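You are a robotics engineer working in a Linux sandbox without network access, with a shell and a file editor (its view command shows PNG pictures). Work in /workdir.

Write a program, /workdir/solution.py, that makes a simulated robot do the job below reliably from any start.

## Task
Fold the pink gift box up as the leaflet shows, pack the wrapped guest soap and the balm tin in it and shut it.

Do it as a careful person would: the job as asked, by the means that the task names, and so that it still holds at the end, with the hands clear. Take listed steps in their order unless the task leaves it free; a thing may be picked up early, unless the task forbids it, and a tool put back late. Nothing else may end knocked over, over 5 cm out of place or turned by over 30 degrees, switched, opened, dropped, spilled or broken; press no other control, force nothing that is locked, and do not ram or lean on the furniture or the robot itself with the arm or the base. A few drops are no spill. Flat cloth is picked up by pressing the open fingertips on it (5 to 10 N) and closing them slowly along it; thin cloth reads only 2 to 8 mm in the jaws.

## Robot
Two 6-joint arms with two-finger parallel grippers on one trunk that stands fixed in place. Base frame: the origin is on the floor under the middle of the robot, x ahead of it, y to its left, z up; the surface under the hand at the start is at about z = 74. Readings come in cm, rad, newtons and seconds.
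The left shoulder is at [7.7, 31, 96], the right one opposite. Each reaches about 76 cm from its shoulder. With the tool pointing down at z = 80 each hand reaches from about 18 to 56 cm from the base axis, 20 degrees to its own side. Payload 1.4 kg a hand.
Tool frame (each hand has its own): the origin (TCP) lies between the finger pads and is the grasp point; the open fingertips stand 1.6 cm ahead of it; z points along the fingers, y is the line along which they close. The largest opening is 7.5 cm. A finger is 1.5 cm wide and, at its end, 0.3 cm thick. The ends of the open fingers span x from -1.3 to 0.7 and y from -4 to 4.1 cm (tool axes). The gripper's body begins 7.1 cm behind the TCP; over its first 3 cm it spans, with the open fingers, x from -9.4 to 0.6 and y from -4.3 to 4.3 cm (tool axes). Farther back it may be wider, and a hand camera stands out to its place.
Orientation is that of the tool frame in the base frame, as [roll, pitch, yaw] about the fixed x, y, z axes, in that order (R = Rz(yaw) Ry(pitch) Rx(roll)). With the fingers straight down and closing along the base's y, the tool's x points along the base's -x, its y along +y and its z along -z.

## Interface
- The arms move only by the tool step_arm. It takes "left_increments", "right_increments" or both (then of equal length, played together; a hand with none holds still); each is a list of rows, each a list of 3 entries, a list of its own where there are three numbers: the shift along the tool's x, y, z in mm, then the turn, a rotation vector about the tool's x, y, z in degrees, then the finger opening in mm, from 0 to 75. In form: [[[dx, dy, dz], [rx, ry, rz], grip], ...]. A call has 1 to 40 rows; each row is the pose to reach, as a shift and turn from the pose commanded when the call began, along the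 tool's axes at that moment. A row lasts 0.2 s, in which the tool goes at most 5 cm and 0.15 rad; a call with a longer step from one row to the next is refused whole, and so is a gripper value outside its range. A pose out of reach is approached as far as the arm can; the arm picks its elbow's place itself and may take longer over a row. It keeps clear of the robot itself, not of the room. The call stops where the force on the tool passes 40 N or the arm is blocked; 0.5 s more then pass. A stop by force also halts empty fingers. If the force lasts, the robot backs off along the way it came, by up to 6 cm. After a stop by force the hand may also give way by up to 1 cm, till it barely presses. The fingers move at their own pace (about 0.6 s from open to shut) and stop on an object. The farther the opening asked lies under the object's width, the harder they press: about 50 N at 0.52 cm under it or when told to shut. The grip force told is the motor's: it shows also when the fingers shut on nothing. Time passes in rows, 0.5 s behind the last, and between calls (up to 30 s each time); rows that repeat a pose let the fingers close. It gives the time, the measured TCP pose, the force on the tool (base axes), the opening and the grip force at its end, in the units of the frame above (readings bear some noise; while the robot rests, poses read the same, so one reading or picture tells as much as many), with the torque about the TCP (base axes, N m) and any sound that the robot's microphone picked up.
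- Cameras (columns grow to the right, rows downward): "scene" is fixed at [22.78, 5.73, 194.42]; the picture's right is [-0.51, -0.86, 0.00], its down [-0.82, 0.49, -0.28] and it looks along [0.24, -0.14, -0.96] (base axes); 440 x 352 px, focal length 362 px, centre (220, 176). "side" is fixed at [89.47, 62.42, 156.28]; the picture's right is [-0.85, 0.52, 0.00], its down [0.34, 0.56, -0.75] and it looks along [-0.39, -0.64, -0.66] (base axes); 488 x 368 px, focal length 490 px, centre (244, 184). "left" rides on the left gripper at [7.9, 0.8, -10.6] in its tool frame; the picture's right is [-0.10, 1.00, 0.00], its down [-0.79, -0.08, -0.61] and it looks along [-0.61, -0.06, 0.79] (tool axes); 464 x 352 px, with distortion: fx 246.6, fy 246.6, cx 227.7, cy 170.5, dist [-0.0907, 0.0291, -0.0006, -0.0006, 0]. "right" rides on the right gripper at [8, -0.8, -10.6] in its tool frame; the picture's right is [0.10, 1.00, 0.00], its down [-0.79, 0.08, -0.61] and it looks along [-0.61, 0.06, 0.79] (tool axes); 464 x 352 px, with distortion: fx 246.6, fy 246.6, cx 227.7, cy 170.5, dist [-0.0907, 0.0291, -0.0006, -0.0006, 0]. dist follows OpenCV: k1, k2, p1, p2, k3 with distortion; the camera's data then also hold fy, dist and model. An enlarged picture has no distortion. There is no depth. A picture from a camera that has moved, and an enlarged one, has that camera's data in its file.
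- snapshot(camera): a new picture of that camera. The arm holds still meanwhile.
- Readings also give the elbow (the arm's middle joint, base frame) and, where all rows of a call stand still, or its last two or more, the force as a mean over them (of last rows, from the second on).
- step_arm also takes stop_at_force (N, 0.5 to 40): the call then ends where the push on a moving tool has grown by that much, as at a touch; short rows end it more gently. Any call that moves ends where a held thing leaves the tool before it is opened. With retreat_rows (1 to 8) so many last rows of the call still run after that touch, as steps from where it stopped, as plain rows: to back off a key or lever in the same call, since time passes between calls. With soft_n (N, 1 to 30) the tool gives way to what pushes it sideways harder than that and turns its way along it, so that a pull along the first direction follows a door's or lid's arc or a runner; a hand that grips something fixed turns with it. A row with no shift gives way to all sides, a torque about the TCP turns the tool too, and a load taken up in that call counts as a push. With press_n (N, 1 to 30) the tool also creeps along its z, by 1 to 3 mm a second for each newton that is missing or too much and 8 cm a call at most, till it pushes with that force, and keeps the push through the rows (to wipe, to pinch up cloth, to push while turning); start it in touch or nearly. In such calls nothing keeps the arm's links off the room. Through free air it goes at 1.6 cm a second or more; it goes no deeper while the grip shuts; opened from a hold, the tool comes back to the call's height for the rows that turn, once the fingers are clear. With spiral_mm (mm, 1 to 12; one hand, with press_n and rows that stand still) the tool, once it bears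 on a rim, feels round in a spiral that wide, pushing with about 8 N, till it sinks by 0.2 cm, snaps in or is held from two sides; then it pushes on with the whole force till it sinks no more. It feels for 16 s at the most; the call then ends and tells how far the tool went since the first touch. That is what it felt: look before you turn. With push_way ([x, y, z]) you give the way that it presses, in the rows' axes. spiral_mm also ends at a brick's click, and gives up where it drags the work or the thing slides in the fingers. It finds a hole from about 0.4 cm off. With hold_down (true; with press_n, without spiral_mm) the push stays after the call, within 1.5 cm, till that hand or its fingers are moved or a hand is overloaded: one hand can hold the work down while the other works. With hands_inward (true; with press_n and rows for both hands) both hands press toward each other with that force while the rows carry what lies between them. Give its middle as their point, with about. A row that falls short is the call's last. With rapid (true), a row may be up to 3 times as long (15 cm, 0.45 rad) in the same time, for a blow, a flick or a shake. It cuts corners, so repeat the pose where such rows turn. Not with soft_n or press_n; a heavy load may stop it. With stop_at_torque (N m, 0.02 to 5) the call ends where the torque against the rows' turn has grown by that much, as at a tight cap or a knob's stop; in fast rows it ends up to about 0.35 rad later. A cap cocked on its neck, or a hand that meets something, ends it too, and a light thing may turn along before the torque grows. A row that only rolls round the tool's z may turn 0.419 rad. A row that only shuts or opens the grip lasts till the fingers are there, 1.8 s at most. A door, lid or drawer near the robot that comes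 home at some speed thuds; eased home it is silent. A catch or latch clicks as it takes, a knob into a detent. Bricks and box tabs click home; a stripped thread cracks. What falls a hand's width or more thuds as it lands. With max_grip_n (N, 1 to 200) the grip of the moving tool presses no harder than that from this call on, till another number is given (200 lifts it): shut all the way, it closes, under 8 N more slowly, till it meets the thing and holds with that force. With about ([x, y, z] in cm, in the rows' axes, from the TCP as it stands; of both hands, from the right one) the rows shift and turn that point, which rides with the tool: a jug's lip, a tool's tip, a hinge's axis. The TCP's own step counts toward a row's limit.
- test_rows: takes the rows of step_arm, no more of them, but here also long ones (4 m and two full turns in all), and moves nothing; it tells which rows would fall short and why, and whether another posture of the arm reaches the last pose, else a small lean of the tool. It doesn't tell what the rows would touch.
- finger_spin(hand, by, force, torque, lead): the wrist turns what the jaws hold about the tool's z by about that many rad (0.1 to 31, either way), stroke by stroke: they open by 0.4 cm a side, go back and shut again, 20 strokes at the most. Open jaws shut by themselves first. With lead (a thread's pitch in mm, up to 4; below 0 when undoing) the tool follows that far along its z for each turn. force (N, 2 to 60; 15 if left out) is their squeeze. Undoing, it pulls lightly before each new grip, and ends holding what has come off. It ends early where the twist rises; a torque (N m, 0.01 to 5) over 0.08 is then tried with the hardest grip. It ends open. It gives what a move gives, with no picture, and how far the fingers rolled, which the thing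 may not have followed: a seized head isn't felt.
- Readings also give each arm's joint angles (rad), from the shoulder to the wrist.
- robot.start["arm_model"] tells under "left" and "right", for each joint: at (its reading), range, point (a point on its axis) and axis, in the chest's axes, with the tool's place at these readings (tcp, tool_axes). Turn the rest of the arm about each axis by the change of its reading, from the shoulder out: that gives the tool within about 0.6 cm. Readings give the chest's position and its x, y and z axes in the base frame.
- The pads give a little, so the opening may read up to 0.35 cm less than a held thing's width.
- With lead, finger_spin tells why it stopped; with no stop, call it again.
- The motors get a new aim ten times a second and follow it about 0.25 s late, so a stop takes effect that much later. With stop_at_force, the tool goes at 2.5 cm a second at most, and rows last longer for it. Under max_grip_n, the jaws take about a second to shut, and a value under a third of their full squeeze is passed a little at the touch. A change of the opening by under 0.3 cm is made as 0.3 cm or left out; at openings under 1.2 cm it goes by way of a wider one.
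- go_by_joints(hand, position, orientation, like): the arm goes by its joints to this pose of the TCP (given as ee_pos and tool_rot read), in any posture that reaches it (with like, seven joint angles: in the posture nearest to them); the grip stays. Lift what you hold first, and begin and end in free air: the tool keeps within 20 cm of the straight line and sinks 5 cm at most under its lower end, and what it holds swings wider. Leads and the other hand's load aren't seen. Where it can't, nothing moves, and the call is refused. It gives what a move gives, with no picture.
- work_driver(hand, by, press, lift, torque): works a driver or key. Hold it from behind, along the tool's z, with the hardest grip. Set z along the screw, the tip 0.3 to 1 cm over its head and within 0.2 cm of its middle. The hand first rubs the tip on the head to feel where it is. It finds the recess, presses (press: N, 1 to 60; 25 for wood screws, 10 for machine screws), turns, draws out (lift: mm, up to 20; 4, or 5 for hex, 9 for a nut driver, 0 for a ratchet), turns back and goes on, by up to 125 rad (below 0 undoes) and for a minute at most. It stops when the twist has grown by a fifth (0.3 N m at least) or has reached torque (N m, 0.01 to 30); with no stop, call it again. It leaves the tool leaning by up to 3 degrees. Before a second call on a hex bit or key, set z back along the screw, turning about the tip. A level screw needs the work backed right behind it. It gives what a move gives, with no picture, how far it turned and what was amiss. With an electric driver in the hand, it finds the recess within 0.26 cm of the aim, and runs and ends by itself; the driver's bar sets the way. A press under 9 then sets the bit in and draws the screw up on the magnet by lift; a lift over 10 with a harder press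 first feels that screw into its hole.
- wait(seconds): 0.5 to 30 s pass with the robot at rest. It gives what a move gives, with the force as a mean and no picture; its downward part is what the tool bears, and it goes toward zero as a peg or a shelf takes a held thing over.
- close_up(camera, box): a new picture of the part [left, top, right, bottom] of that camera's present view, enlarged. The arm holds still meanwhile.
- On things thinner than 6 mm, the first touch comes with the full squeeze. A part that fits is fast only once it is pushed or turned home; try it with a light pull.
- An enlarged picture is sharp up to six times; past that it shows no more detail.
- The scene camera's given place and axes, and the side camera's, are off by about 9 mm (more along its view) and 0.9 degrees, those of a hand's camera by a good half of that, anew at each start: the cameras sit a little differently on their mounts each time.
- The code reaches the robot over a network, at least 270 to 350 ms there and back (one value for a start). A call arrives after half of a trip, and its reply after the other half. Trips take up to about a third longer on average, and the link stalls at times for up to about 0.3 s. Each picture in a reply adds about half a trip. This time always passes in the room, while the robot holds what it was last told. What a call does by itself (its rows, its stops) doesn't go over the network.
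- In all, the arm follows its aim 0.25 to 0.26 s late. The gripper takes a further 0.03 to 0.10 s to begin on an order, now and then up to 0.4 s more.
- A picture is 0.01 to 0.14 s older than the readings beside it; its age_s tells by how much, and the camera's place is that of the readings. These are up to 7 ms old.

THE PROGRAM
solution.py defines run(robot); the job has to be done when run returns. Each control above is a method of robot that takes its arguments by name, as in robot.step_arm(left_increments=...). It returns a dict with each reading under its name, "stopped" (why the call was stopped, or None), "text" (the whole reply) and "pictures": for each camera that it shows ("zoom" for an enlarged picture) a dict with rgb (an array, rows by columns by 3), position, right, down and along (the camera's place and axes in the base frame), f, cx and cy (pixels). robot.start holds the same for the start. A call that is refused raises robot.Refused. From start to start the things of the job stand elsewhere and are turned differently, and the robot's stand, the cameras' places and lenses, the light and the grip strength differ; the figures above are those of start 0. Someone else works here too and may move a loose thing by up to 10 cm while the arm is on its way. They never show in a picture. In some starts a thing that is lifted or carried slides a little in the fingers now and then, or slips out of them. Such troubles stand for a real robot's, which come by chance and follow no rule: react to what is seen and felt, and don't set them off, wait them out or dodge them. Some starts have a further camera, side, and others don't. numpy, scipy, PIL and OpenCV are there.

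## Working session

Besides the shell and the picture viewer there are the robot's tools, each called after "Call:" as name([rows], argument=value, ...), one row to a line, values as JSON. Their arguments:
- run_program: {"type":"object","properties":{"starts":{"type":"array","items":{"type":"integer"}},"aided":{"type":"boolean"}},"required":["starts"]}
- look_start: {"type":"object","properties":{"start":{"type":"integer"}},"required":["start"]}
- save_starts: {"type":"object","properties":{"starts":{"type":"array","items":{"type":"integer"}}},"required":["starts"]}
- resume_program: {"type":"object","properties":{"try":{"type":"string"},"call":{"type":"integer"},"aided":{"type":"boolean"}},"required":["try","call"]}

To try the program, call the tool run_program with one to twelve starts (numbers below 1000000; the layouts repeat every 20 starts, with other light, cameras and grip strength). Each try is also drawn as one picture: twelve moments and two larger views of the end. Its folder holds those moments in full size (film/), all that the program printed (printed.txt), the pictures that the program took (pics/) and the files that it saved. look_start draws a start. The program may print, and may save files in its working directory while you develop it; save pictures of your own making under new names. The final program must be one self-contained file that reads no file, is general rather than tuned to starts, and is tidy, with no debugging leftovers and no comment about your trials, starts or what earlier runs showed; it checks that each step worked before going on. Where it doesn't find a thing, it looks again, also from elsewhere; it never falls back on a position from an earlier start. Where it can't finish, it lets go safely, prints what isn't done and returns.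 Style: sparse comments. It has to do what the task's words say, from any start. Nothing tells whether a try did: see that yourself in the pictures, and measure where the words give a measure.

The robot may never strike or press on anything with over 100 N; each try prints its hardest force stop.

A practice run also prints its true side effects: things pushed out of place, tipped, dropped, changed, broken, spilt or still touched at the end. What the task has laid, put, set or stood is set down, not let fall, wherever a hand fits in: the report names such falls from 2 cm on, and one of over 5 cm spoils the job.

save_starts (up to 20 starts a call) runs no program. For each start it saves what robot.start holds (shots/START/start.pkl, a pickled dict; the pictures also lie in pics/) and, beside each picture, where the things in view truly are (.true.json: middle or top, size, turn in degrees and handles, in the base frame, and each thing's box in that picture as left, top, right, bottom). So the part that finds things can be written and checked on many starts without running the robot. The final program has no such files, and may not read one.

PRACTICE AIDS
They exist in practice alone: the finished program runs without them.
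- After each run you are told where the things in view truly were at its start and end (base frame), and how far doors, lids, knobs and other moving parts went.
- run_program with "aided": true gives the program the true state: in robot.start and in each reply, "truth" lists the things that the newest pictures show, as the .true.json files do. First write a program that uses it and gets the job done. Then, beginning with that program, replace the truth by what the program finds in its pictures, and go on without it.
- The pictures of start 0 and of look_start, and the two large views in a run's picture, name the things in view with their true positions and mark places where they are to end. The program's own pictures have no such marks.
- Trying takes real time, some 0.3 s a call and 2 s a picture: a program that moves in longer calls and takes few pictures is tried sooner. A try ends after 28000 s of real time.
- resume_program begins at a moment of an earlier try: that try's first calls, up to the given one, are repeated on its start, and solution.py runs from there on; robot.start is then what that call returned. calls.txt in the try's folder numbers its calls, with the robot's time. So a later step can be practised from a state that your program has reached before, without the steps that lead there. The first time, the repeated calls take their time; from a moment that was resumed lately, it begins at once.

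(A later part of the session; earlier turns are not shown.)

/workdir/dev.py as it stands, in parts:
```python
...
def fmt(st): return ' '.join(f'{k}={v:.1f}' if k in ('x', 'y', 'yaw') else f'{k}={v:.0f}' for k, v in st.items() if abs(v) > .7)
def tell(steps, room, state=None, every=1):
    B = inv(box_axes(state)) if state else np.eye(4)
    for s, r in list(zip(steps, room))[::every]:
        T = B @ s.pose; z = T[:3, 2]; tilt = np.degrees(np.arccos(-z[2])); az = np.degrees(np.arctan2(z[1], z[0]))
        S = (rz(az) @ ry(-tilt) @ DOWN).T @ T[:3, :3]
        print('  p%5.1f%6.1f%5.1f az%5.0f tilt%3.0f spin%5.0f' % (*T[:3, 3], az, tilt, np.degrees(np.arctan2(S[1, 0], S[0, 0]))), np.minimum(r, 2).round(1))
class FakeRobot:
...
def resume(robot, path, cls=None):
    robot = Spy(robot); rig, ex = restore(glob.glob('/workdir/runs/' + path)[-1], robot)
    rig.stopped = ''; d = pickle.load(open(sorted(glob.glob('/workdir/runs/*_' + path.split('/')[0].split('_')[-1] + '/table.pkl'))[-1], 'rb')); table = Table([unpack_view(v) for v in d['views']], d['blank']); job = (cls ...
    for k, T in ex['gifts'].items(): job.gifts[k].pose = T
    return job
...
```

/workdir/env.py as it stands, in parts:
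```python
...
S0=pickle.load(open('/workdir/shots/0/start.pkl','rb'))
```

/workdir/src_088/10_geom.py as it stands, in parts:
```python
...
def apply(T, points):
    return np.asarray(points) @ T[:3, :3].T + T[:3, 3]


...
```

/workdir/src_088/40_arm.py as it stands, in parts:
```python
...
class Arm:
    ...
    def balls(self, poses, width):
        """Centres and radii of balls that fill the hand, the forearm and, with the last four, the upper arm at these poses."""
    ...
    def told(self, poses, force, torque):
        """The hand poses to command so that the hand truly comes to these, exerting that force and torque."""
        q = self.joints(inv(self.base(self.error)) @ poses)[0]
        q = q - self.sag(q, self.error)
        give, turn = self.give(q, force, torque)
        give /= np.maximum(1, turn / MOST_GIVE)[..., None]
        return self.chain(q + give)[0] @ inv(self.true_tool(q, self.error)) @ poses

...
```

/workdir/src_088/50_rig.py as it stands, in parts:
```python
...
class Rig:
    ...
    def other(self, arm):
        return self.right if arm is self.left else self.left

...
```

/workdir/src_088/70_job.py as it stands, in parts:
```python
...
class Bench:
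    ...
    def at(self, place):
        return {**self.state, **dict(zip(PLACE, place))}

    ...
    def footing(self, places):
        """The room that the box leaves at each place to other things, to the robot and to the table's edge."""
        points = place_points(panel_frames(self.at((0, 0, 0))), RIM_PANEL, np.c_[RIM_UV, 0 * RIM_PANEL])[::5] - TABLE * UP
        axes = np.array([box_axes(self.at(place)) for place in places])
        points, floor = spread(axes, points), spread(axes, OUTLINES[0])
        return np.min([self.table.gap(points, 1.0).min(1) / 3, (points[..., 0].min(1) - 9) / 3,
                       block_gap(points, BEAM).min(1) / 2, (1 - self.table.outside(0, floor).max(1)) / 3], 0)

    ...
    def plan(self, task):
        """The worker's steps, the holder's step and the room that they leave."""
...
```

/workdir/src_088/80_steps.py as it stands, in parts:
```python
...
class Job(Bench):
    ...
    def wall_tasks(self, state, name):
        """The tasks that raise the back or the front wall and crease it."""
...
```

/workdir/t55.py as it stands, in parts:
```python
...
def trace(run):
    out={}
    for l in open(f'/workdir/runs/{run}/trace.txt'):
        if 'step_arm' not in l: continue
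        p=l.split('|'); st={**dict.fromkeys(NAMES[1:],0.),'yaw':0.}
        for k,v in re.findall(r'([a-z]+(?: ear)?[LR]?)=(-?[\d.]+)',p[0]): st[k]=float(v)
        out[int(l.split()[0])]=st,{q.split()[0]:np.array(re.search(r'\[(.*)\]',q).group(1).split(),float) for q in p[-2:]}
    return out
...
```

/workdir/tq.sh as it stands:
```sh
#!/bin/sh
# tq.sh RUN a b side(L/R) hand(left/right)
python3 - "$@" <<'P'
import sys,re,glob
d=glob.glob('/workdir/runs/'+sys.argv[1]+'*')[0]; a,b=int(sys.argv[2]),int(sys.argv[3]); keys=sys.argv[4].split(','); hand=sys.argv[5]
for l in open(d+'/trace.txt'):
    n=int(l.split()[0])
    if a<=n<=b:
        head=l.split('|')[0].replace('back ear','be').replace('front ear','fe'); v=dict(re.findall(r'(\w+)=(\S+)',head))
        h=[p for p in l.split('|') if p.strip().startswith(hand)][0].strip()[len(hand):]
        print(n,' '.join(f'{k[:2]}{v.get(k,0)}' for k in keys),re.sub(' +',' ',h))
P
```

```bash
cd /workdir && python - <<'E'
import re
last=None
for l in open('runs/088_start13/trace.txt'):
    p=l.split('|')
    if len(p)<5: continue
    g='|'.join(p[1:3])
    if g!=last and (int(l.split()[0])<815 or int(l.split()[0])>820): print(l.split()[0],l.split()[2],' '.join(p[0].split()[3:6]),g,p[-2][:40])
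    last=g
E
cat runs/088_start13/printed.txt | head; ./lg.py 088:1 'crease_wall back' 300 full
```

```text
1 snapshot x=33.6 y=-28.9 yaw=26.7  soap [36.8  8.2 75.4] -23 |  tin [45.5  4.5 75.3] -23   left w0.00 g0 [0] 
330 step_arm x=39.9 y=-26.6 yaw=-1.4  soap [30.8 10.8 75.4] -51 |  tin [36.6  3.5 75.3] -51   left w7.49 g0 [32.4 48.  95.5] 
449 step_arm x=37.9 y=-24.2 yaw=12.4  soap [28.9 12.9 75.4] -65 |  tin [32.8  4.5 75.3] -65   left w0.25 g58 [ 31.1 -20.3  80.6] 
492 step_arm x=34.1 y=-24.3 front=88  soap [29.  13.8 75.4] -64 |  tin [33.   5.5 75.3] -65   left w7.49 g0 [32.3 47.9 95.4] 
806 step_arm x=36.9 y=-12.2 yaw=1.4  soap [29.  13.8 75.4] -64 |  tin [33.1  5.6 75.3] -65   left w4.90 g27 [32.4  6.5 76.5] 
808 step_arm x=36.9 y=-12.2 yaw=1.4  soap [29.  13.8 75.4] -64 |  tin [33.   5.8 80.5] -65   left w4.90 g26 [32.3  6.7 81.7] 
810 step_arm x=36.9 y=-12.2 yaw=1.4  soap [29.  13.8 75.4] -64 |  tin [ 37.  -15.9  83.5] -49   left w4.82 g28 [ 36.  -15.3  85.1] 
812 step_arm x=36.9 y=-12.2 yaw=1.4  soap [29.  13.8 75.4] -64 |  tin [ 37.2 -16.3  75.3] -49   left w4.82 g28 [ 36.1 -15.7  76.9] 
813 step_arm x=37.0 y=-12.1 yaw=1.5  soap [29.  13.8 75.4] -64 |  tin [ 37.4 -16.3  75.2] -49   left w5.94 g0 [ 36.2 -15.7  76.8] 
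844 step_arm x=31.3 y=-9.8 front=90  soap [29.  14.5 75.4] -66 |  tin [ 31.5 -13.9  75.7] -50   left w0.25 g58 [ 25.6 -12.6  81. ] 
845 step_arm x=31.3 y=-9.7 front=90  soap [29.  14.5 75.4] -66 |  tin [ 31.5 -13.9  75.2] -50   left w2.45 g0 [ 25.2 -11.8  83.8] 
861 step_arm x=31.3 y=-9.7 front=90  soap [29.  14.5 75.4] -66 |  tin [ 31.6 -13.9  75.2] -50   left w0.25 g58 [ 25.8 -12.8  80.4] 
862 step_arm x=31.3 y=-9.7 yaw=0.8  soap [29.  14.5 75.4] -66 |  tin [ 31.6 -13.8  75.6] -50   left w0.25 g58 [ 25.7 -12.5  80.6] 
863 step_arm x=31.3 y=-9.7 yaw=1.2  soap [29.  14.5 75.4] -66 |  tin [ 31.6 -13.8  75.2] -50   left w2.45 g0 [ 25.4 -11.8  83.5] 
879 step_arm x=31.4 y=-9.7 yaw=1.1  soap [29.  14.5 75.4] -66 |  tin [ 31.6 -13.8  75.7] -50   left w0.25 g58 [ 25.8 -12.7  81.1] 
880 step_arm x=31.4 y=-9.7 yaw=1.1  soap [29.  14.5 75.4] -66 |  tin [ 31.6 -13.8  75.2] -50   left w2.56 g0 [ 25.2 -11.8  83.7] 
894 step_arm x=31.4 y=-9.7 yaw=1.0  soap [29.  14.5 75.4] -66 |  tin [ 31.7 -13.8  75.2] -50   left w0.25 g58 [ 25.9 -12.7  80.5] 
895 step_arm x=31.4 y=-9.6 yaw=0.8  soap [29.  14.6 75.4] -66 |  tin [ 31.6 -13.8  75.6] -50   left w0.25 g58 [ 25.7 -12.4  80.8] 
896 step_arm x=31.4 y=-9.6 yaw=1.0  soap [29.  14.6 75.4] -66 |  tin [ 31.6 -13.8  75.2] -50   left w2.45 g0 [ 25.2 -11.5  83.3] 
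923 step_arm x=31.4 y=-9.6 yaw=1.0  soap [29.  14.6 78.5] -66 |  tin [ 31.6 -13.8  75.2] -50   left w4.54 g26 [28.9 15.  79.8] 
925 step_arm x=31.4 y=-9.6 yaw=1.0  soap [31.2 -6.7 83.7] -89 |  tin [ 31.6 -13.8  75.2] -50   left w4.54 g28 [31.2 -6.2 85.2] 
927 step_arm x=31.4 y=-9.6 yaw=1.0  soap [31.1 -6.8 75.3] -89 |  tin [ 31.6 -13.8  75.2] -50   left w4.54 g27 [31.2 -6.3 76.8] 
928 step_arm x=31.1 y=-9.7 front=90  soap [31.  -6.8 75.3] -89 |  tin [ 31.3 -13.9  75.2] -51   left w5.44 g0 [31.2 -6.4 76.8] 
956 step_arm x=31.2 y=-9.7 front=90  soap [31.  -6.9 75.3] -89 |  tin [ 31.3 -13.9  75.2] -51   left w0.00 g44 [40.   3.5 87.4] 
958 step_arm x=31.2 y=-9.7 front=91  soap [30.9 -6.9 75.4] -89 |  tin [ 31.3 -13.9  75.3] -51   left w0.00 g44 [35.4  3.2 87.2] 
959 step_arm x=31.1 y=-9.7 front=91  soap [30.9 -6.8 75.5] -89 |  tin [ 31.3 -13.9  75.4] -51   left w0.00 g44 [35.   2.2 87.4] 
960 step_arm x=31.1 y=-9.7 front=91  soap [30.9 -6.9 75.5] -89 |  tin [ 31.3 -13.9  75.4] -51   left w0.00 g44 [34.4  1.1 87.3] 
961 step_arm x=31.2 y=-9.8 front=91  soap [30.9 -6.9 75.5] -90 |  tin [ 31.3 -13.9  75.4] -51   left w0.00 g45 [35.1 -0.1 87.5] 
962 step_arm x=31.2 y=-9.9 front=91  soap [31.  -7.  75.5] -90 |  tin [ 31.3 -14.   75.4] -52   left w0.00 g44 [35.9 -1.3 87.7] 
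963 step_arm x=31.3 y=-10.0 yaw=-1.3  soap [31.1 -7.1 75.4] -91 |  tin [ 31.3 -14.1  75.3] -52   left w0.00 g44 [37.  -2.6 87.7] 
964 step_arm x=31.3 y=-10.0 yaw=-1.1  soap [31.2 -7.1 75.3] -91 |  tin [ 31.4 -14.2  75.2] -53   left w0.00 g44 [37.7 -3.1 87.2] 
965 step_arm x=31.5 y=-10.2 yaw=-2.5  soap [31.4 -7.3 75.3] -92 |  tin [ 31.4 -14.4  75.2] -54   left w0.00 g45 [38.6 -3.5 87.4] 
966 step_arm x=31.3 y=-10.1 yaw=-1.5  soap [31.1 -7.2 75.4] -91 |  tin [ 31.3 -14.3  75.3] -53   left w0.00 g44 [37.1 -3.3 87.4] 
967 step_arm x=31.0 y=-9.9 front=91  soap [30.7 -7.  75.5] -89 |  tin [ 31.1 -14.1  75.4] -50   left w0.00 g44 [36.  -2.3 87.6] 
968 step_arm x=30.9 y=-9.8 yaw=1.2  soap [30.5 -7.  75.5] -88 |  tin [ 31.1 -14.   75.4] -50   left w0.00 g44 [35.4 -1.5 87.7] 
969 step_arm x=30.8 y=-9.8 yaw=1.7  soap [30.5 -6.9 75.4] -88 |  tin [ 31.1 -14.   75.3] -49   left w0.00 g44 [34.7 -0.1 87.8] 
970 step_arm x=29.9 y=-10.4 yaw=7.4  soap [29.5 -7.5 75.3] -82 |  tin [ 30.6 -14.5  75.2] -44   left w0.00 g44 [33.8 -0.2 87.5] 
972 step_arm x=29.6 y=-10.4 yaw=9.5  soap [29.  -7.5 75.3] -80 |  tin [ 30.4 -14.5  75.2] -42   left w7.49 g0 [ 26.2   5.7 101.3] 
983 step_arm x=40.3 y=-13.0 yaw=2.3  soap [ 40.1 -10.1  75.3] -87 |  tin [ 40.6 -17.2  75.2] -49   left w7.49 g0 [32.4 48.  95.3] 
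995 step_arm x=40.4 y=-13.0 yaw=2.0  soap [ 40.2 -10.1  75.3] -87 |  tin [ 40.6 -17.2  75.2] -49   left w7.49 g0 [30.6  1.6 99.3] 
999 step_arm x=40.4 y=-13.0 yaw=2.0  soap [ 40.1 -10.1  75.3] -87 |  tin [ 40.6 -17.2  75.2] -49   left w0.00 g45 [45.6  0.6 86.9] 
1001 step_arm x=40.4 y=-13.0 yaw=2.2  soap [ 40.1 -10.1  75.4] -87 |  tin [ 40.6 -17.2  75.3] -49   left w0.00 g45 [41.4 -1.3 85.7] 
1003 step_arm x=40.4 y=-13.0 yaw=1.9  soap [ 40.1 -10.1  75.3] -87 |  tin [ 40.6 -17.2  75.2] -49   left w0.00 g44 [41.3 -4.4 86.1] 
1012 step_arm x=40.4 y=-13.0 yaw=1.9  soap [ 40.2 -10.1  75.3] -87 |  tin [ 40.6 -17.2  75.2] -50   left w0.00 g45 [40.7 -3.9 85.6] 
1023 step_arm x=40.5 y=-13.0 yaw=2.1  soap [ 40.3 -10.1  75.3] -87 |  tin [ 40.7 -17.2  75.2] -49   left w0.25 g58 [34.6 -7.  79.8] 
1028 step_arm x=40.5 y=-13.0 yaw=1.9  soap [ 40.2 -10.1  75.3] -87 |  tin [ 40.7 -17.2  75.2] -49   left w0.25 g58 [34.6 -7.  79.7] 
1029 step_arm x=40.5 y=-13.0 yaw=1.9  soap [ 40.2 -10.1  75.5] -87 |  tin [ 40.6 -17.2  75.4] -50   left w0.25 g58 [34.5 -7.  79.7] 
1032 step_arm x=40.5 y=-13.0 yaw=1.9  soap [ 40.2 -10.1  75.3] -87 |  tin [ 40.6 -17.2  75.2] -49   left w0.25 g58 [34.5 -7.  79.7] 
1034 step_arm x=40.5 y=-13.0 yaw=1.9  soap [ 40.2 -10.1  75.3] -87 |  tin [ 40.7 -17.2  75.2] -49   left w0.25 g58 [34.5 -7.  79.7] 
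1041 step_arm x=40.5 y=-13.0 yaw=2.2  soap [ 40.3 -10.1  75.3] -87 |  tin [ 40.7 -17.2  75.2] -49   left w1.94 g0 [34.7 -7.2 82.8] 
1056 step_arm x=40.6 y=-13.0 yaw=2.3  soap [ 40.3 -10.1  75.3] -87 |  tin [ 40.8 -17.2  75.2] -49   left w0.25 g59 [ 35.  -16.3  80.7] 
1057 step_arm x=38.9 y=-13.4 yaw=13.4  soap [ 38.1 -10.6  75.3] -76 |  tin [ 39.9 -17.5  75.2] -38   left w0.25 g59 [ 34.2 -17.8  80.7] 
1077 step_arm x=38.9 y=-13.4 yaw=13.5  soap [ 38.1 -10.7  75.3] -76 |  tin [ 39.9 -17.5  75.2] -38   left w0.00 g30 [35.8 -4.6 82.3] 
1078 step_arm x=38.9 y=-13.5 yaw=13.3  soap [ 38.1 -10.7  75.3] -76 |  tin [ 39.9 -17.6  75.2] -38   left w0.00 g31 [35.8 -4.6 82.3] 
1096 step_arm x=38.9 y=-13.5 yaw=13.4  soap [ 38.  -10.7  75.3] -76 |  tin [ 39.9 -17.6  75.2] -38   left w0.25 g58 [ 33.4 -13.9  80.5] 
1097 step_arm x=41.0 y=-19.3 yaw=2.0  soap [ 40.7 -16.4  75.3] -87 |  tin [ 41.1 -23.5  75.2] -50   left w0.25 g58 [ 35.3 -18.6  80.6] 
1098 step_arm x=41.0 y=-19.4 yaw=2.0  soap [ 40.7 -16.4  75.3] -87 |  tin [ 41.2 -23.5  75.2] -50   left w2.56 g0 [ 35.2 -18.4  83.1] 
1113 step_arm x=41.0 y=-19.4 yaw=1.9  soap [ 40.7 -16.4  75.3] -87 |  tin [ 41.2 -23.6  75.2] -50   left w0.00 g44 [42.6 -9.8 82.2] 
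1114 step_arm x=41.0 y=-19.4 yaw=1.9  soap [ 40.7 -16.5  75.3] -87 |  tin [ 41.2 -23.6  75.2] -50   left w0.00 g44 [42.6 -9.8 82.2] 
1118 step_arm x=41.0 y=-19.4 yaw=2.0  soap [ 40.7 -16.5  75.3] -87 |  tin [ 41.1 -23.6  75.2] -50   left w0.00 g44 [42.6 -9.8 82.2] 
1143 step_arm x=41.0 y=-19.5 yaw=2.3  soap [ 40.7 -16.5  75.3] -87 |  tin [ 41.2 -23.6  75.2] -50   left w0.00 g41 [42.8 -9.8 82.1] 
1145 step_arm x=41.0 y=-19.5 yaw=2.0  soap [ 40.7 -16.6  75.3] -87 |  tin [ 41.2 -23.7  75.2] -49   left w0.00 g41 [42.8 -9.8 82.1] 
1148 step_arm x=41.1 y=-19.5 yaw=2.5  soap [ 40.8 -16.6  75.3] -87 |  tin [ 41.3 -23.7  75.2] -49   left w0.00 g41 [42.8 -9.8 82.1] 
1175 step_arm x=41.1 y=-19.6 yaw=2.6  soap [ 40.8 -16.7  75.3] -87 |  tin [ 41.3 -23.8  75.2] -49   left w0.00 g44 [42.7 -9.9 82.1] 
1182 step_arm x=40.3 y=-19.7 yaw=5.5  soap [ 39.9 -16.8  75.3] -84 |  tin [ 40.8 -23.9  75.2] -46   left w0.00 g44 [42.7 -9.4 84.8] 
1183 step_arm x=41.9 y=-19.4 yaw=4.2  soap [ 41.6 -16.5  75.3] -85 |  tin [ 42.2 -23.6  75.2] -48   left w0.00 g45 [42.7 -9.4 84.8] 
1185 step_arm x=42.1 y=-19.3 yaw=3.8  soap [ 41.8 -16.4  75.3] -85 |  tin [ 42.4 -23.6  75.2] -48   left w0.00 g44 [42.7 -9.4 84.9] 
Trying again, as the right hand was held up
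DONE None t=3022 n=1197 cpu=740 {('fold_ear', 'front earL'): 2, ('fold_wing', 'wingL'): 2, ('lower_lid', 'lid'): 2}
== 088_start1
crease_wall back room [1.1 2.2 2 0.7] [1.4 3.5 1.4 0.8] 43 60 75 88 102 115 126 139 lag0.6 143 lag0.6 147/4 148/-7 148/-17 148/-26 148/-12 148/-9 148/-9 lag0.6 150 153 154 138 108 90 90 90 lag1.1  => back=90 lid=-8 tuck=-1 beL=-26 beR=-26 y=-11.9 [n181]
```

View /workdir/runs/088_start13/film.png

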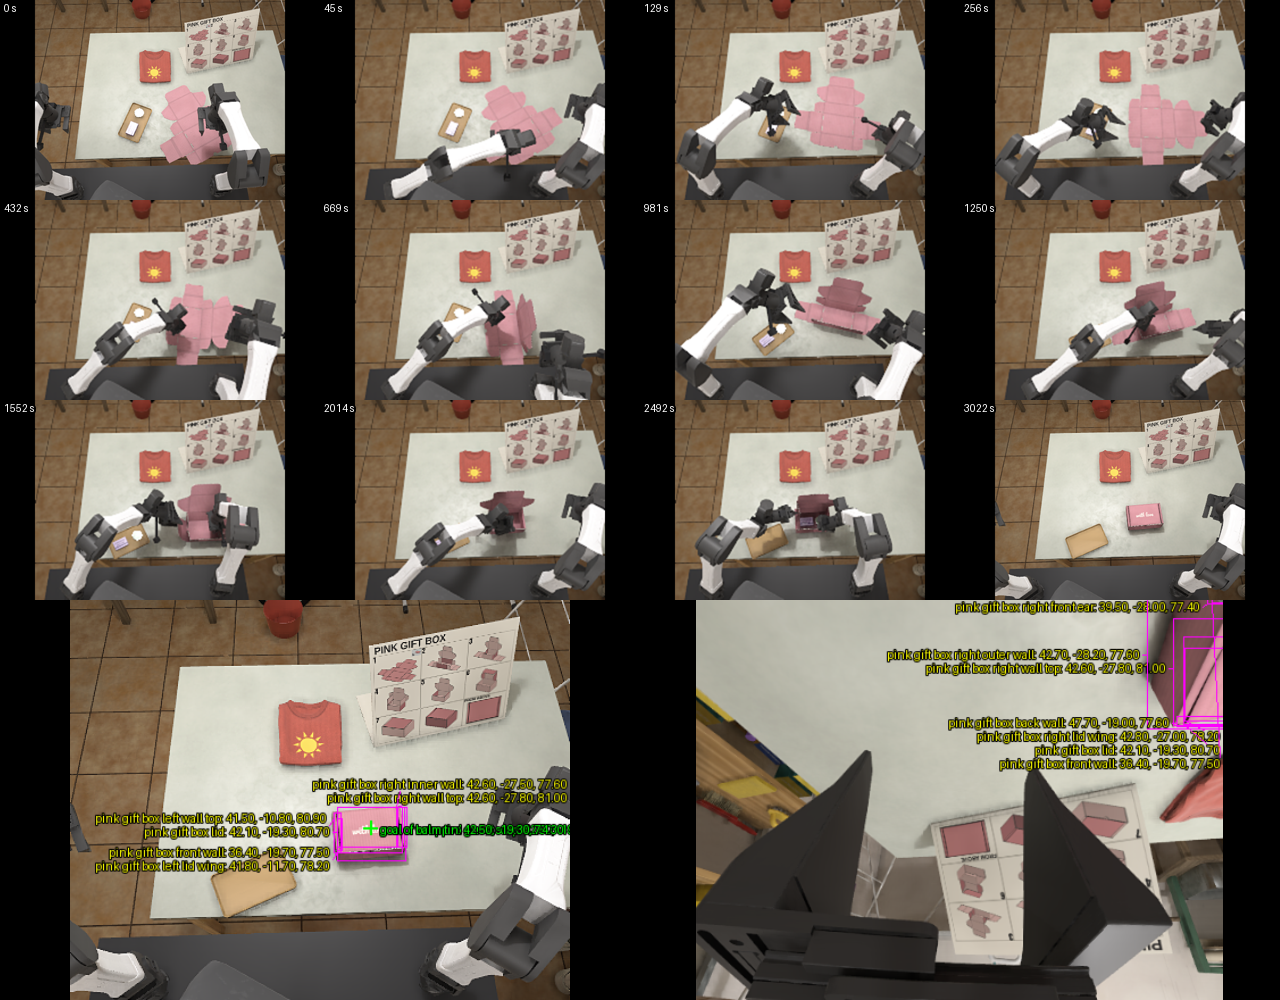

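```bash
cd /workdir && ./lg.py '08[78]:*' 'raise_wall|crease_wall' 210 | grep -v "^drag\|^carry" | sed 's/_wall//; s/=> .*\[n/[n/' | cut -c1-190; ./lg.py 088:2 'raise_wall front' 400 full | cut -c1-400
```

```text
== 087_start12
cal x=24.1 y=-5.1 yaw=-31.4 gauge [0.12 0.29 0 0 0 -0] n 41 raise back drag [35 -6 -88]  [n54]
r0.6/0.9 ~101>45 lag1.2  [n112]
crease back r1.2/0.8 ~136>136 lag0.5 142 lag0.5 ~147/0>147/-9 lag0.5 ~154>90 lag1.0  [n158]
raise front r0.1/-0.0 ~98>48 lag0.9  [n199]
crease front carry [39 -13 -50]  [n215]
r1.3/1.1 ~137>137 lag0.6 142 lag0.4 ~145>85 lag0.9  [n248]
== 087_start13
cal x=32.5 y=-29.1 yaw=25.6 gauge [-0.54 0.41 0 0 0 -0.02] n 47 raise back drag [35 -24 -100]  [n64]
r0.4/0.5 ~100>44 lag0.5  [n167]
crease back r0.3/0.0 ~137>137 lag0.5 142 lag0.5 ~145/3>145/-7 lag0.9 ~151>88 lag0.7  [n216]
raise front drag [37 -19 -74]  [n232]
r0.3/-0.0 ~94>46 lag1.6  [n290]
crease front r0.8/0.9 ~136>136 lag0.9 141 lag0.9 ~144>84 lag1.0  [n323]
== 087_start2
cal x=26.7 y=-5.2 yaw=-2.6 gauge [-0.81 -0.59 0 0 0 0.03] n 45 raise back drag [37 -12 -100]  [n61]
r0.6/0.9 ~0>0 lag1.4  [n128]
raise back r0.6/0.9 ~2>0 lag1.5  [n168]
raise back r0.6/0.9 ~100>44 lag1.2  [n209]
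crease back r1.1/0.8 ~138>138 lag0.7 143 lag0.8 ~147/0>148/-8 lag0.7 ~155>91 lag1.1  [n256]
raise front r0.1/-0.0 ~6>6 [282]>> stopped in row 2 (right hand): the force on the tool passed its limit at 40 N (the readings are from after the 3 lag0.6 !! back off  [n297]
raise front r0.1/-0.0 ~96>47 lag0.7  [n338]
crease front drag [41 -16 -62]  [n353]
r1.0/1.2 ~136>136 lag1.8 140 lag1.7 ~143>84 lag1.7  [n386]
== 087_start6
cal x=40.7 y=-14.6 yaw=-30.4 gauge [0.37 0.04 0 0 0 -0.02] n 49 raise back drag [39 -12 -100]  [n67]
r1.1/0.5 ~101>45 lag0.5 err123 lid-6  [n123]
crease back r1.1/0.6 ~138>138 lag0.5 143 lag0.5 ~151>88 lag0.7  [n158]
raise front drag [41 -13 -62]  [n172]
r0.8/-0.0 ~91>45 lag1.5  [n215]
crease front r0.8/0.9 ~137>137 lag0.8 143 lag0.4 ~146>86 lag0.8  [n249]
== 087_start7
cal x=26.7 y=-6.8 yaw=-0.7 gauge [-0.4 -0.03 0 0 0 0] n 45 raise back drag [37 -12 -100]  [n58]
r0.5/0.9 ~100>44 lag1.2  [n129]
crease back r1.1/0.8 ~137>137 lag0.6 143 lag0.6 ~147/0>147/-9 lag0.4 ~154>90 lag1.1  [n174]
raise front r0.3/-0.0 ~94>47 lag0.9  [n214]
crease front r0.8/0.8 ~136>136 lag1.2 141 lag1.0 ~144>85 lag1.0  [n247]
== 087_start9
cal x=28.1 y=-15.0 gauge [-0.79 -0.15 0 0 0 0.02] n 49 raise back drag [39 -12 -100]  [n62]
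r1.3/0.5 ~99>44 lag0.5  [n116]
crease back r1.1/0.9 ~139>139 lag0.6 143 lag0.5 ~147/2>148/-9 lag0.5 ~154>90 lag1.3  [n161]
raise front r0.1/-0.0 MOVED [-0.1 -0.7 1.7] err [-0.1 -0.8 1.6] !! back off  [n176]
raise front r0.1/-0.0 ~95>47 lag1.2  [n216]
crease front drag [41 -16 -74]  [n232]
r1.2/0.7 ~136>136 lag1.2 141 lag1.3 ~144>85 lag1.4  [n265]
== 088_start0
cal x=33.6 y=-16.6 yaw=9.7 gauge [-0.43 0.07 0 0 0 -0.02] n 49 raise back drag [41 -18 -112]  [n64]
r0.7/0.5 ~98>44 lag0.6  [n150]
crease back r1.1/0.8 ~136>136 lag0.5 142 lag0.7 ~145/4>146/-6 lag0.8 ~152>89 lag0.9  [n199]
raise front drag [43 -13 -50]  [n214]
r0.4/-0.0 ~92>46 lag1.0  [n257]
crease front r1.0/1.0 ~136>136 lag0.8 141 lag0.8 ~145>85 lag0.9  [n293]
== 088_start1
cal x=36.7 y=-14.5 yaw=13.7 gauge [0.28 -0.21 0 0 0 0.01] n 49 raise back drag [39 -12 -100]  [n63]
r1.1/0.5 ~98>43 lag0.9  [n134]
crease back r1.1/0.7 ~139>139 lag0.6 143 lag0.6 ~147/4>148/-9 lag0.6 ~154>90 lag1.1  [n181]
raise front r0.5/-0.1 MOVED [2.5 1 2.3] err [0 -0.2 -0.2] !! back off  [n197]
raise front r0.4/-0.0 ~97>48 lag0.8  [n238]
crease front r1.1/1.4 ~137>137 lag0.8 142 lag0.9 ~144>85 lag1.2  [n273]
== 088_start13
cal x=32.6 y=-29.1 yaw=25.6 gauge [-0.5 0.36 0 0 0 -0.02] n 47 raise back drag [39 -24 -100]  [n61]
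r0.2/0.5 ~100>44 lag1.0  [n160]
crease back drag [35 -24 -88]  [n173]
r0.7/-0.3 ~136>136 lag0.5 141 lag0.5 ~145/2>145/-7 lag0.7 ~151>88 lag0.7  [n233]
raise front drag [43 -19 -38]  [n249]
r0.4/-0.0 ~89>44 lag1.7  [n290]
crease front r0.8/0.6 ~137>137 lag1.2 140 lag0.9 ~143>84 lag1.1  [n323]
== 088_start2
cal x=26.7 y=-5.1 yaw=-2.5 gauge [-0.78 -0.51 0 0 0 0.03] n 45 raise back drag [37 -12 -100]  [n61]
r0.6/0.9 ~100>44 lag1.1  [n128]
crease back r1.0/0.5 ~137>137 lag0.6 142 lag0.4 ~145/0>145/-8 lag0.6 ~151>88 lag0.8  [n173]
raise front r0.1/-0.0 ~6>6 [198]>> stopped in row 2 (right hand): the force on the tool passed its limit at 40 N (the readings are from after the 1 lag0.7 !! back off  [n212]
raise front drag [41 -16 -62]  [n226]
r0.3/-0.0 ~97>48 lag1.6  [n267]
crease front r1.0/0.9 ~139>139 lag1.0 143 lag1.1 ~146>86 lag1.2  [n301]
== 088_start3
cal x=39.7 y=-16.3 yaw=11.4 gauge [0.52 0.26 0 0 0 -0.01] n 49 raise back drag [39 -12 -100]  [n63]
r1.0/0.5 ~99>44 lag0.6  [n138]
crease back r1.2/0.7 ~138>138 lag0.6 143 lag0.3 ~146/3>147/-8 lag0.6 ~153>89 lag1.0  [n186]
raise front drag [41 -13 -62]  [n201]
r0.5/-0.0 ~95>47 lag2.0  [n242]
crease front r0.9/1.0 ~136>136 lag0.6 142 lag0.8 ~144>85 lag1.1  [n277]
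== 088_start9
cal x=28.1 y=-15.0 gauge [-0.76 -0.13 0 0 0 0.02] n 49 raise back drag [39 -12 -100]  [n63]
r0.8/0.9 ~100>44 lag1.0  [n148]
crease back r1.0/0.5 ~136>136 lag0.5 142 lag0.4 ~146/1>147/-7 lag0.6 ~153>90 lag1.0  [n194]
raise front drag [41 -16 -74]  [n208]
r0.4/-0.0 ~94>46 lag1.8  [n248]
crease front r1.1/1.0 ~136>136 lag1.0 142 lag1.0 ~145>85 lag1.0  [n282]
== 088_start2
raise_wall front room [1.9 2.8 0.3 -0] [0.3 0.9 0.1 0.6] 0 0 0 0 1 1 1 1 1 1 1 1 1 2 2 6 [198]>> stopped in row 2 (right hand): the force on the tool passed its limit at 40 N (the readings are from after the 1 lag0.7 !! back off  => back=82 x=35.1 y=-10.6 [n212]
raise_wall front drag [41 -16 -62]  => back=78 x=39.1 y=-15.2 yaw=-65.9 [n226]
room [1.5 1.1 0.3 -0] [1 0.4 0.4 0.3] 0 0 0 0 1 1 1 1 1 1 1 1 1 4 3 6 18 31 43 51 77 97 69 48 48 lag1.6  => front=48 [n267]
```

```bash
cd /workdir && export OMP_NUM_THREADS=1 OPENBLAS_NUM_THREADS=1; cat env.py | head -20; cat > t60.py <<'E'
from env import *
job=resume(FakeRobot(S0),'088_start2/ck_0173.pkl'); print(fmt(job.state))
task=job.wall_tasks(job.state,'front')[0]
steps,hold,room=job.plan(task); tell(steps+[hold],room,job.state)
job.state=job.at((41,-13,-62)); task=job.wall_tasks(job.state,'front')[0]
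steps,hold,room=job.plan(task); tell((steps+[hold])[13:],room[13:],job.state)
E
python t60.py
```

```text
import glob,pickle,json,time,re,os,sys
for f in sorted(glob.glob('/workdir/src/[1-9]*.py')): exec(open(f).read())
exec(open('/workdir/dbg.py').read()); exec(open('/workdir/dev.py').read())
S0=pickle.load(open('/workdir/shots/0/start.pkl','rb'))
back=88 lid=-7 back earL=-19 back earR=-18 wingR=2 x=34.8 y=-10.1 yaw=-97.7
  p-10.4   2.5  2.3 az   -0 tilt  4 spin  -90 [2.  2.  1.4 2. ]
  p-10.4   2.5  0.3 az   -0 tilt  4 spin  -90 [2.  2.  1.8 2. ]
  p-10.4   2.5  0.3 az   -0 tilt  4 spin  -90 [2.  2.  1.9 2. ]
  p -9.9   2.5  0.3 az   -0 tilt  4 spin  -90 [2.  2.  1.5 2. ]
  p -8.6   2.5  0.3 az   -0 tilt  4 spin  -90 [1.9 2.  0.3 2. ]
  p -8.7   2.5  1.4 az   -0 tilt 22 spin  -90 [2.  2.  1.3 2. ]
  p -9.3   2.5  2.4 az   -0 tilt 40 spin  -90 [2.  2.  1.8 2. ]
  p -9.5   2.5  2.4 az   -0 tilt 40 spin  -90 [2. 2. 2. 2.]
  p-11.0   2.5  2.6 az   -0 tilt 36 spin  -90 [2. 2. 2. 2.]
  p-10.6   2.5  1.7 az   -0 tilt 20 spin  -90 [2. 2. 2. 2.]
  p-10.4   2.5  0.3 az   -0 tilt  4 spin  -90 [2.  2.  1.8 2. ]
  p-10.4   2.5  0.3 az   -0 tilt  4 spin  -90 [2.  2.  1.9 2. ]
  p -9.9   2.5  0.3 az   -0 tilt  4 spin  -90 [2.  2.  1.5 2. ]
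  p -8.6   2.5  0.3 az   -0 tilt  4 spin  -90 [1.9 2.  0.3 2. ]
  p -8.7   2.5  1.4 az   -0 tilt 22 spin  -90 [2.  2.  1.3 2. ]
  p -9.2   2.5  2.3 az   -0 tilt 38 spin  -90 [2.  2.  1.7 2. ]
  p-10.0   2.0  3.0 az    7 tilt 56 spin  -78 [2.  2.  1.9 2. ]
  p -9.2   2.0  3.3 az    7 tilt 56 spin  -78 [2. 2. 1. 2.]
  p -8.3   1.0  4.3 az   19 tilt 60 spin  -55 [ 2.   2.   0.7 -0. ]
  p -8.4   2.2  4.9 az    7 tilt 55 spin  -78 [2.  2.  1.6 0.8]
  p -7.3   2.5  5.7 az   -0 tilt 54 spin  -90 [2.  2.  1.6 2. ]
  p -5.7   2.5  6.4 az   -0 tilt 54 spin  -90 [2.  2.  1.2 2. ]
  p -3.9   2.5  6.4 az   -0 tilt 54 spin  -90 [2.  2.  1.1 2. ]
  p -6.2   2.5  6.2 az   -0 tilt 54 spin  -90 [2.  2.  1.5 2. ]
  p -8.3   2.5  4.9 az   -0 tilt 54 spin  -90 [2. 2. 2. 2.]
  p-10.7   2.5  7.2 az   -0 tilt 54 spin  -90 [2. 2. 2. 2.]
  p  0.0  -2.0  0.3 az  171 tilt 13 spin  -81 [0.3 0.9 0.1 0.6]
  p -8.6   2.5  0.3 az   -0 tilt  4 spin  -90 [1.8 2.  0.6 2. ]
  p -8.7   2.5  1.4 az   -0 tilt 22 spin  -90 [2. 2. 1. 2.]
  p -9.2   2.5  2.3 az   -0 tilt 38 spin  -90 [2.  2.  1.8 2. ]
  p-10.0   2.0  3.0 az    7 tilt 56 spin  -78 [2.  1.9 2.  2. ]
  p -9.2   2.0  3.3 az    7 tilt 56 spin  -78 [1.5 2.  0.9 2. ]
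  p -8.3   1.0  4.3 az   19 tilt 60 spin  -55 [ 1.7  1.4  0.5 -0. ]
  p -8.4   2.2  4.9 az    7 tilt 55 spin  -78 [2.  2.  1.3 0.8]
  p -7.3   2.5  5.7 az   -0 tilt 54 spin  -90 [2.  2.  1.4 2. ]
  p -5.7   2.5  6.4 az   -0 tilt 54 spin  -90 [2.  2.  0.9 2. ]
  p -3.9   2.5  6.4 az   -0 tilt 54 spin  -90 [2.  2.  0.9 2. ]
  p -6.2   2.5  6.2 az   -0 tilt 54 spin  -90 [2.  2.  1.5 2. ]
  p -8.3   2.5  4.9 az   -0 tilt 54 spin  -90 [2. 2. 2. 2.]
  p-10.7   2.5  7.2 az   -0 tilt 54 spin  -90 [2. 2. 2. 2.]
  p  0.0  -3.5  0.3 az  113 tilt 35 spin   28 [0.9 1.1 0.4 0.3]
```

```bash
cd /workdir && export OMP_NUM_THREADS=1 OPENBLAS_NUM_THREADS=1; cat > t60.py <<'E'
from env import *
job=resume(FakeRobot(S0),'088_start2/ck_0173.pkl')
def show():
    task=job.wall_tasks(job.state,'front')[0]; steps,hold,room=job.plan(task); h=job.rig.other(task.worker); out=[]
    for i in (4,14,16,17,18,19,20,21,22):
        s=steps[i]
        for name,P,Q in (('n',s.pose,hold.pose),('t',task.worker.told(s.pose,s.force,s.torque),h.told(hold.pose,hold.force,hold.torque))):
            a,ra=task.worker.balls(P[None],s.grip); b,rb=h.balls(Q[None],0); d=norm(a[0][:,None]-b[0],axis=-1)-ra[:,None]-rb; k,l=np.unravel_index(d.argmin(),d.shape)
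            if name=='n': out.append('%d: %.1f w%s h%s'%(i,d.min(),apply(inv(s.pose),a[0][k]).round(0),apply(inv(hold.pose),b[0][l]).round(0)))
            else: out[-1]+=' told %.1f'%d.min()
    print(fmt(job.state),room[-1].round(1)); print('\n'.join(out))
show()
for p in (41,-13,-62),(41,-13,-50),(41,-13,-38),(44,-13,-50),(38,-13,-50),(41,-19,-50),(41,-7,-50):
    job.state=job.at(p); job.state['back']=80; r=[job.plan(t)[2] for t in job.wall_tasks(job.state,'front')]; print(p,[ (q[:-1].min(0).round(1),q[-1].round(1)) for q in r], job.footing([p]).round(1))
E
python t60.py | sed 's/array//g; s/  */ /g'; ./tq.sh 088_start2 194 199 x,y,yaw,front,back right;./tq.sh 088_start2 194 199 front left
```

```text
back=88 lid=-7 back earL=-19 back earR=-18 wingR=2 x=34.8 y=-10.1 yaw=-97.7 [0.3 0.9 0.1 0.6]
4: 3.6 w[ 9. -0. -13.] h[ -8. -3. -10.] told 1.0
14: 5.2 w[-0. -5. -6.] h[ 0. -4. -9.] told 2.8
16: 7.1 w[ 0. -4. -0.] h[ 0. -4. -9.] told 6.0
17: 6.3 w[ 0. -4. -0.] h[ 0. -4. -9.] told 3.3
18: 4.8 w[-1. -4. -0.] h[ 0. -4. -9.] told 2.2
19: 6.4 w[ 0. -2. -0.] h[ 0. -4. -9.] told 4.7
20: 5.7 w[ 0. -2. -0.] h[ 0. -4. -9.] told 4.6
21: 4.2 w[ 0. -2. -0.] h[ 0. -4. -9.] told 3.4
22: 3.3 w[ 0. -2. -1.] h[ 0. -4. -9.] told 2.8
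(41, -13, -62) [(([ 1.5, 1.4, 0.5, -0. ]), ([0.9, 1.1, 0.4, 0.3])), (([1.6, 2.3, 1.6, 1.1]), ([1.5, 1. , 1. , 1.1]))] [0.5]
(41, -13, -50) [(([ 1.2, 0.7, 0.5, -0. ]), ([0.7, 0.9, 0.5, 0.5])), (([1.6, 1.5, 1.7, 1. ]), ([1.7, 1.9, 1. , 1.1]))] [-0.4]
(41, -13, -38) [(([ 1.1, 0.3, 0.5, -0. ]), ([0.7, 2. , 0.5, 0.6])), (([1.2, 1.4, 1.1, 0.7]), ([1.3, 2.6, 1.3, 0.9]))] [-0.4]
(44, -13, -50) [(([ 1.3, 1.5, 0.7, -0. ]), ([0.8, 1.7, 0.6, 0.6])), (([1.6, 2.6, 1.7, 1. ]), ([1.6, 2.9, 1. , 1.1]))] [-0.8]
(38, -13, -50) [(([ 1.3, -0. , 2. , -0.4]), ([0.4, 0.4, 0.4, 0.4])), (([1.1, 1. , 1.3, 0.8]), ([2. , 1.5, 1.3, 0.7]))] [0.5]
(41, -19, -50) [(([ 1.2, 0.7, 0.6, -0. ]), ([1. , 0.9, 0.6, 0.6])), (([1.3, 1.5, 1.1, 1. ]), ([1.3, 1.3, 1. , 1. ]))] [1.5]
(41, -7, -50) [(([ 1.2, 0.5, 1.1, -0. ]), ([0.5, 0.9, 0.6, 0.2])), (([1.1, 1. , 1.2, 0.7]), ([1.8, 2.5, 1.3, 0.7]))] [-1.4]
194 x35.3 y-10.5 ya-98.9 fr1 ba87  w0.00 g39 [ 32.8 -10.6 75.5]
195 x35.3 y-10.5 ya-98.9 fr2 ba87  w0.00 g40 [ 32.8 -10.6 75.5]
196 x35.3 y-10.5 ya-98.9 fr2 ba87  w0.00 g39 [ 32.8 -10.6 75.5]
197 x35.3 y-10.5 ya-98.9 fr6 ba87  w0.00 g39 [ 32.8 -10.6 75.5]
198 x35.6 y-10.9 ya-99.0 fr1 ba84  w0.00 g0 [ 33.7 -10.4 76.2]
199 x35.6 y-11.0 ya-99.5 fr0 ba82  w0.00 g0 [ 33.5 -10.4 75.9]
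194 fr1  w7.26 g3 [38.9 -3.6 76.3]
195 fr2  w7.25 g2 [39.1 -2.8 77.4]
196 fr2  w7.23 g1 [39.2 -1.8 78.1]
197 fr6  w7.19 g0 [38.5 -0.6 78.6]
198 fr1  w7.19 g0 [38.4 -1.3 78.7]
199 fr0  w7.21 g0 [39. -1.9 78. ]
```

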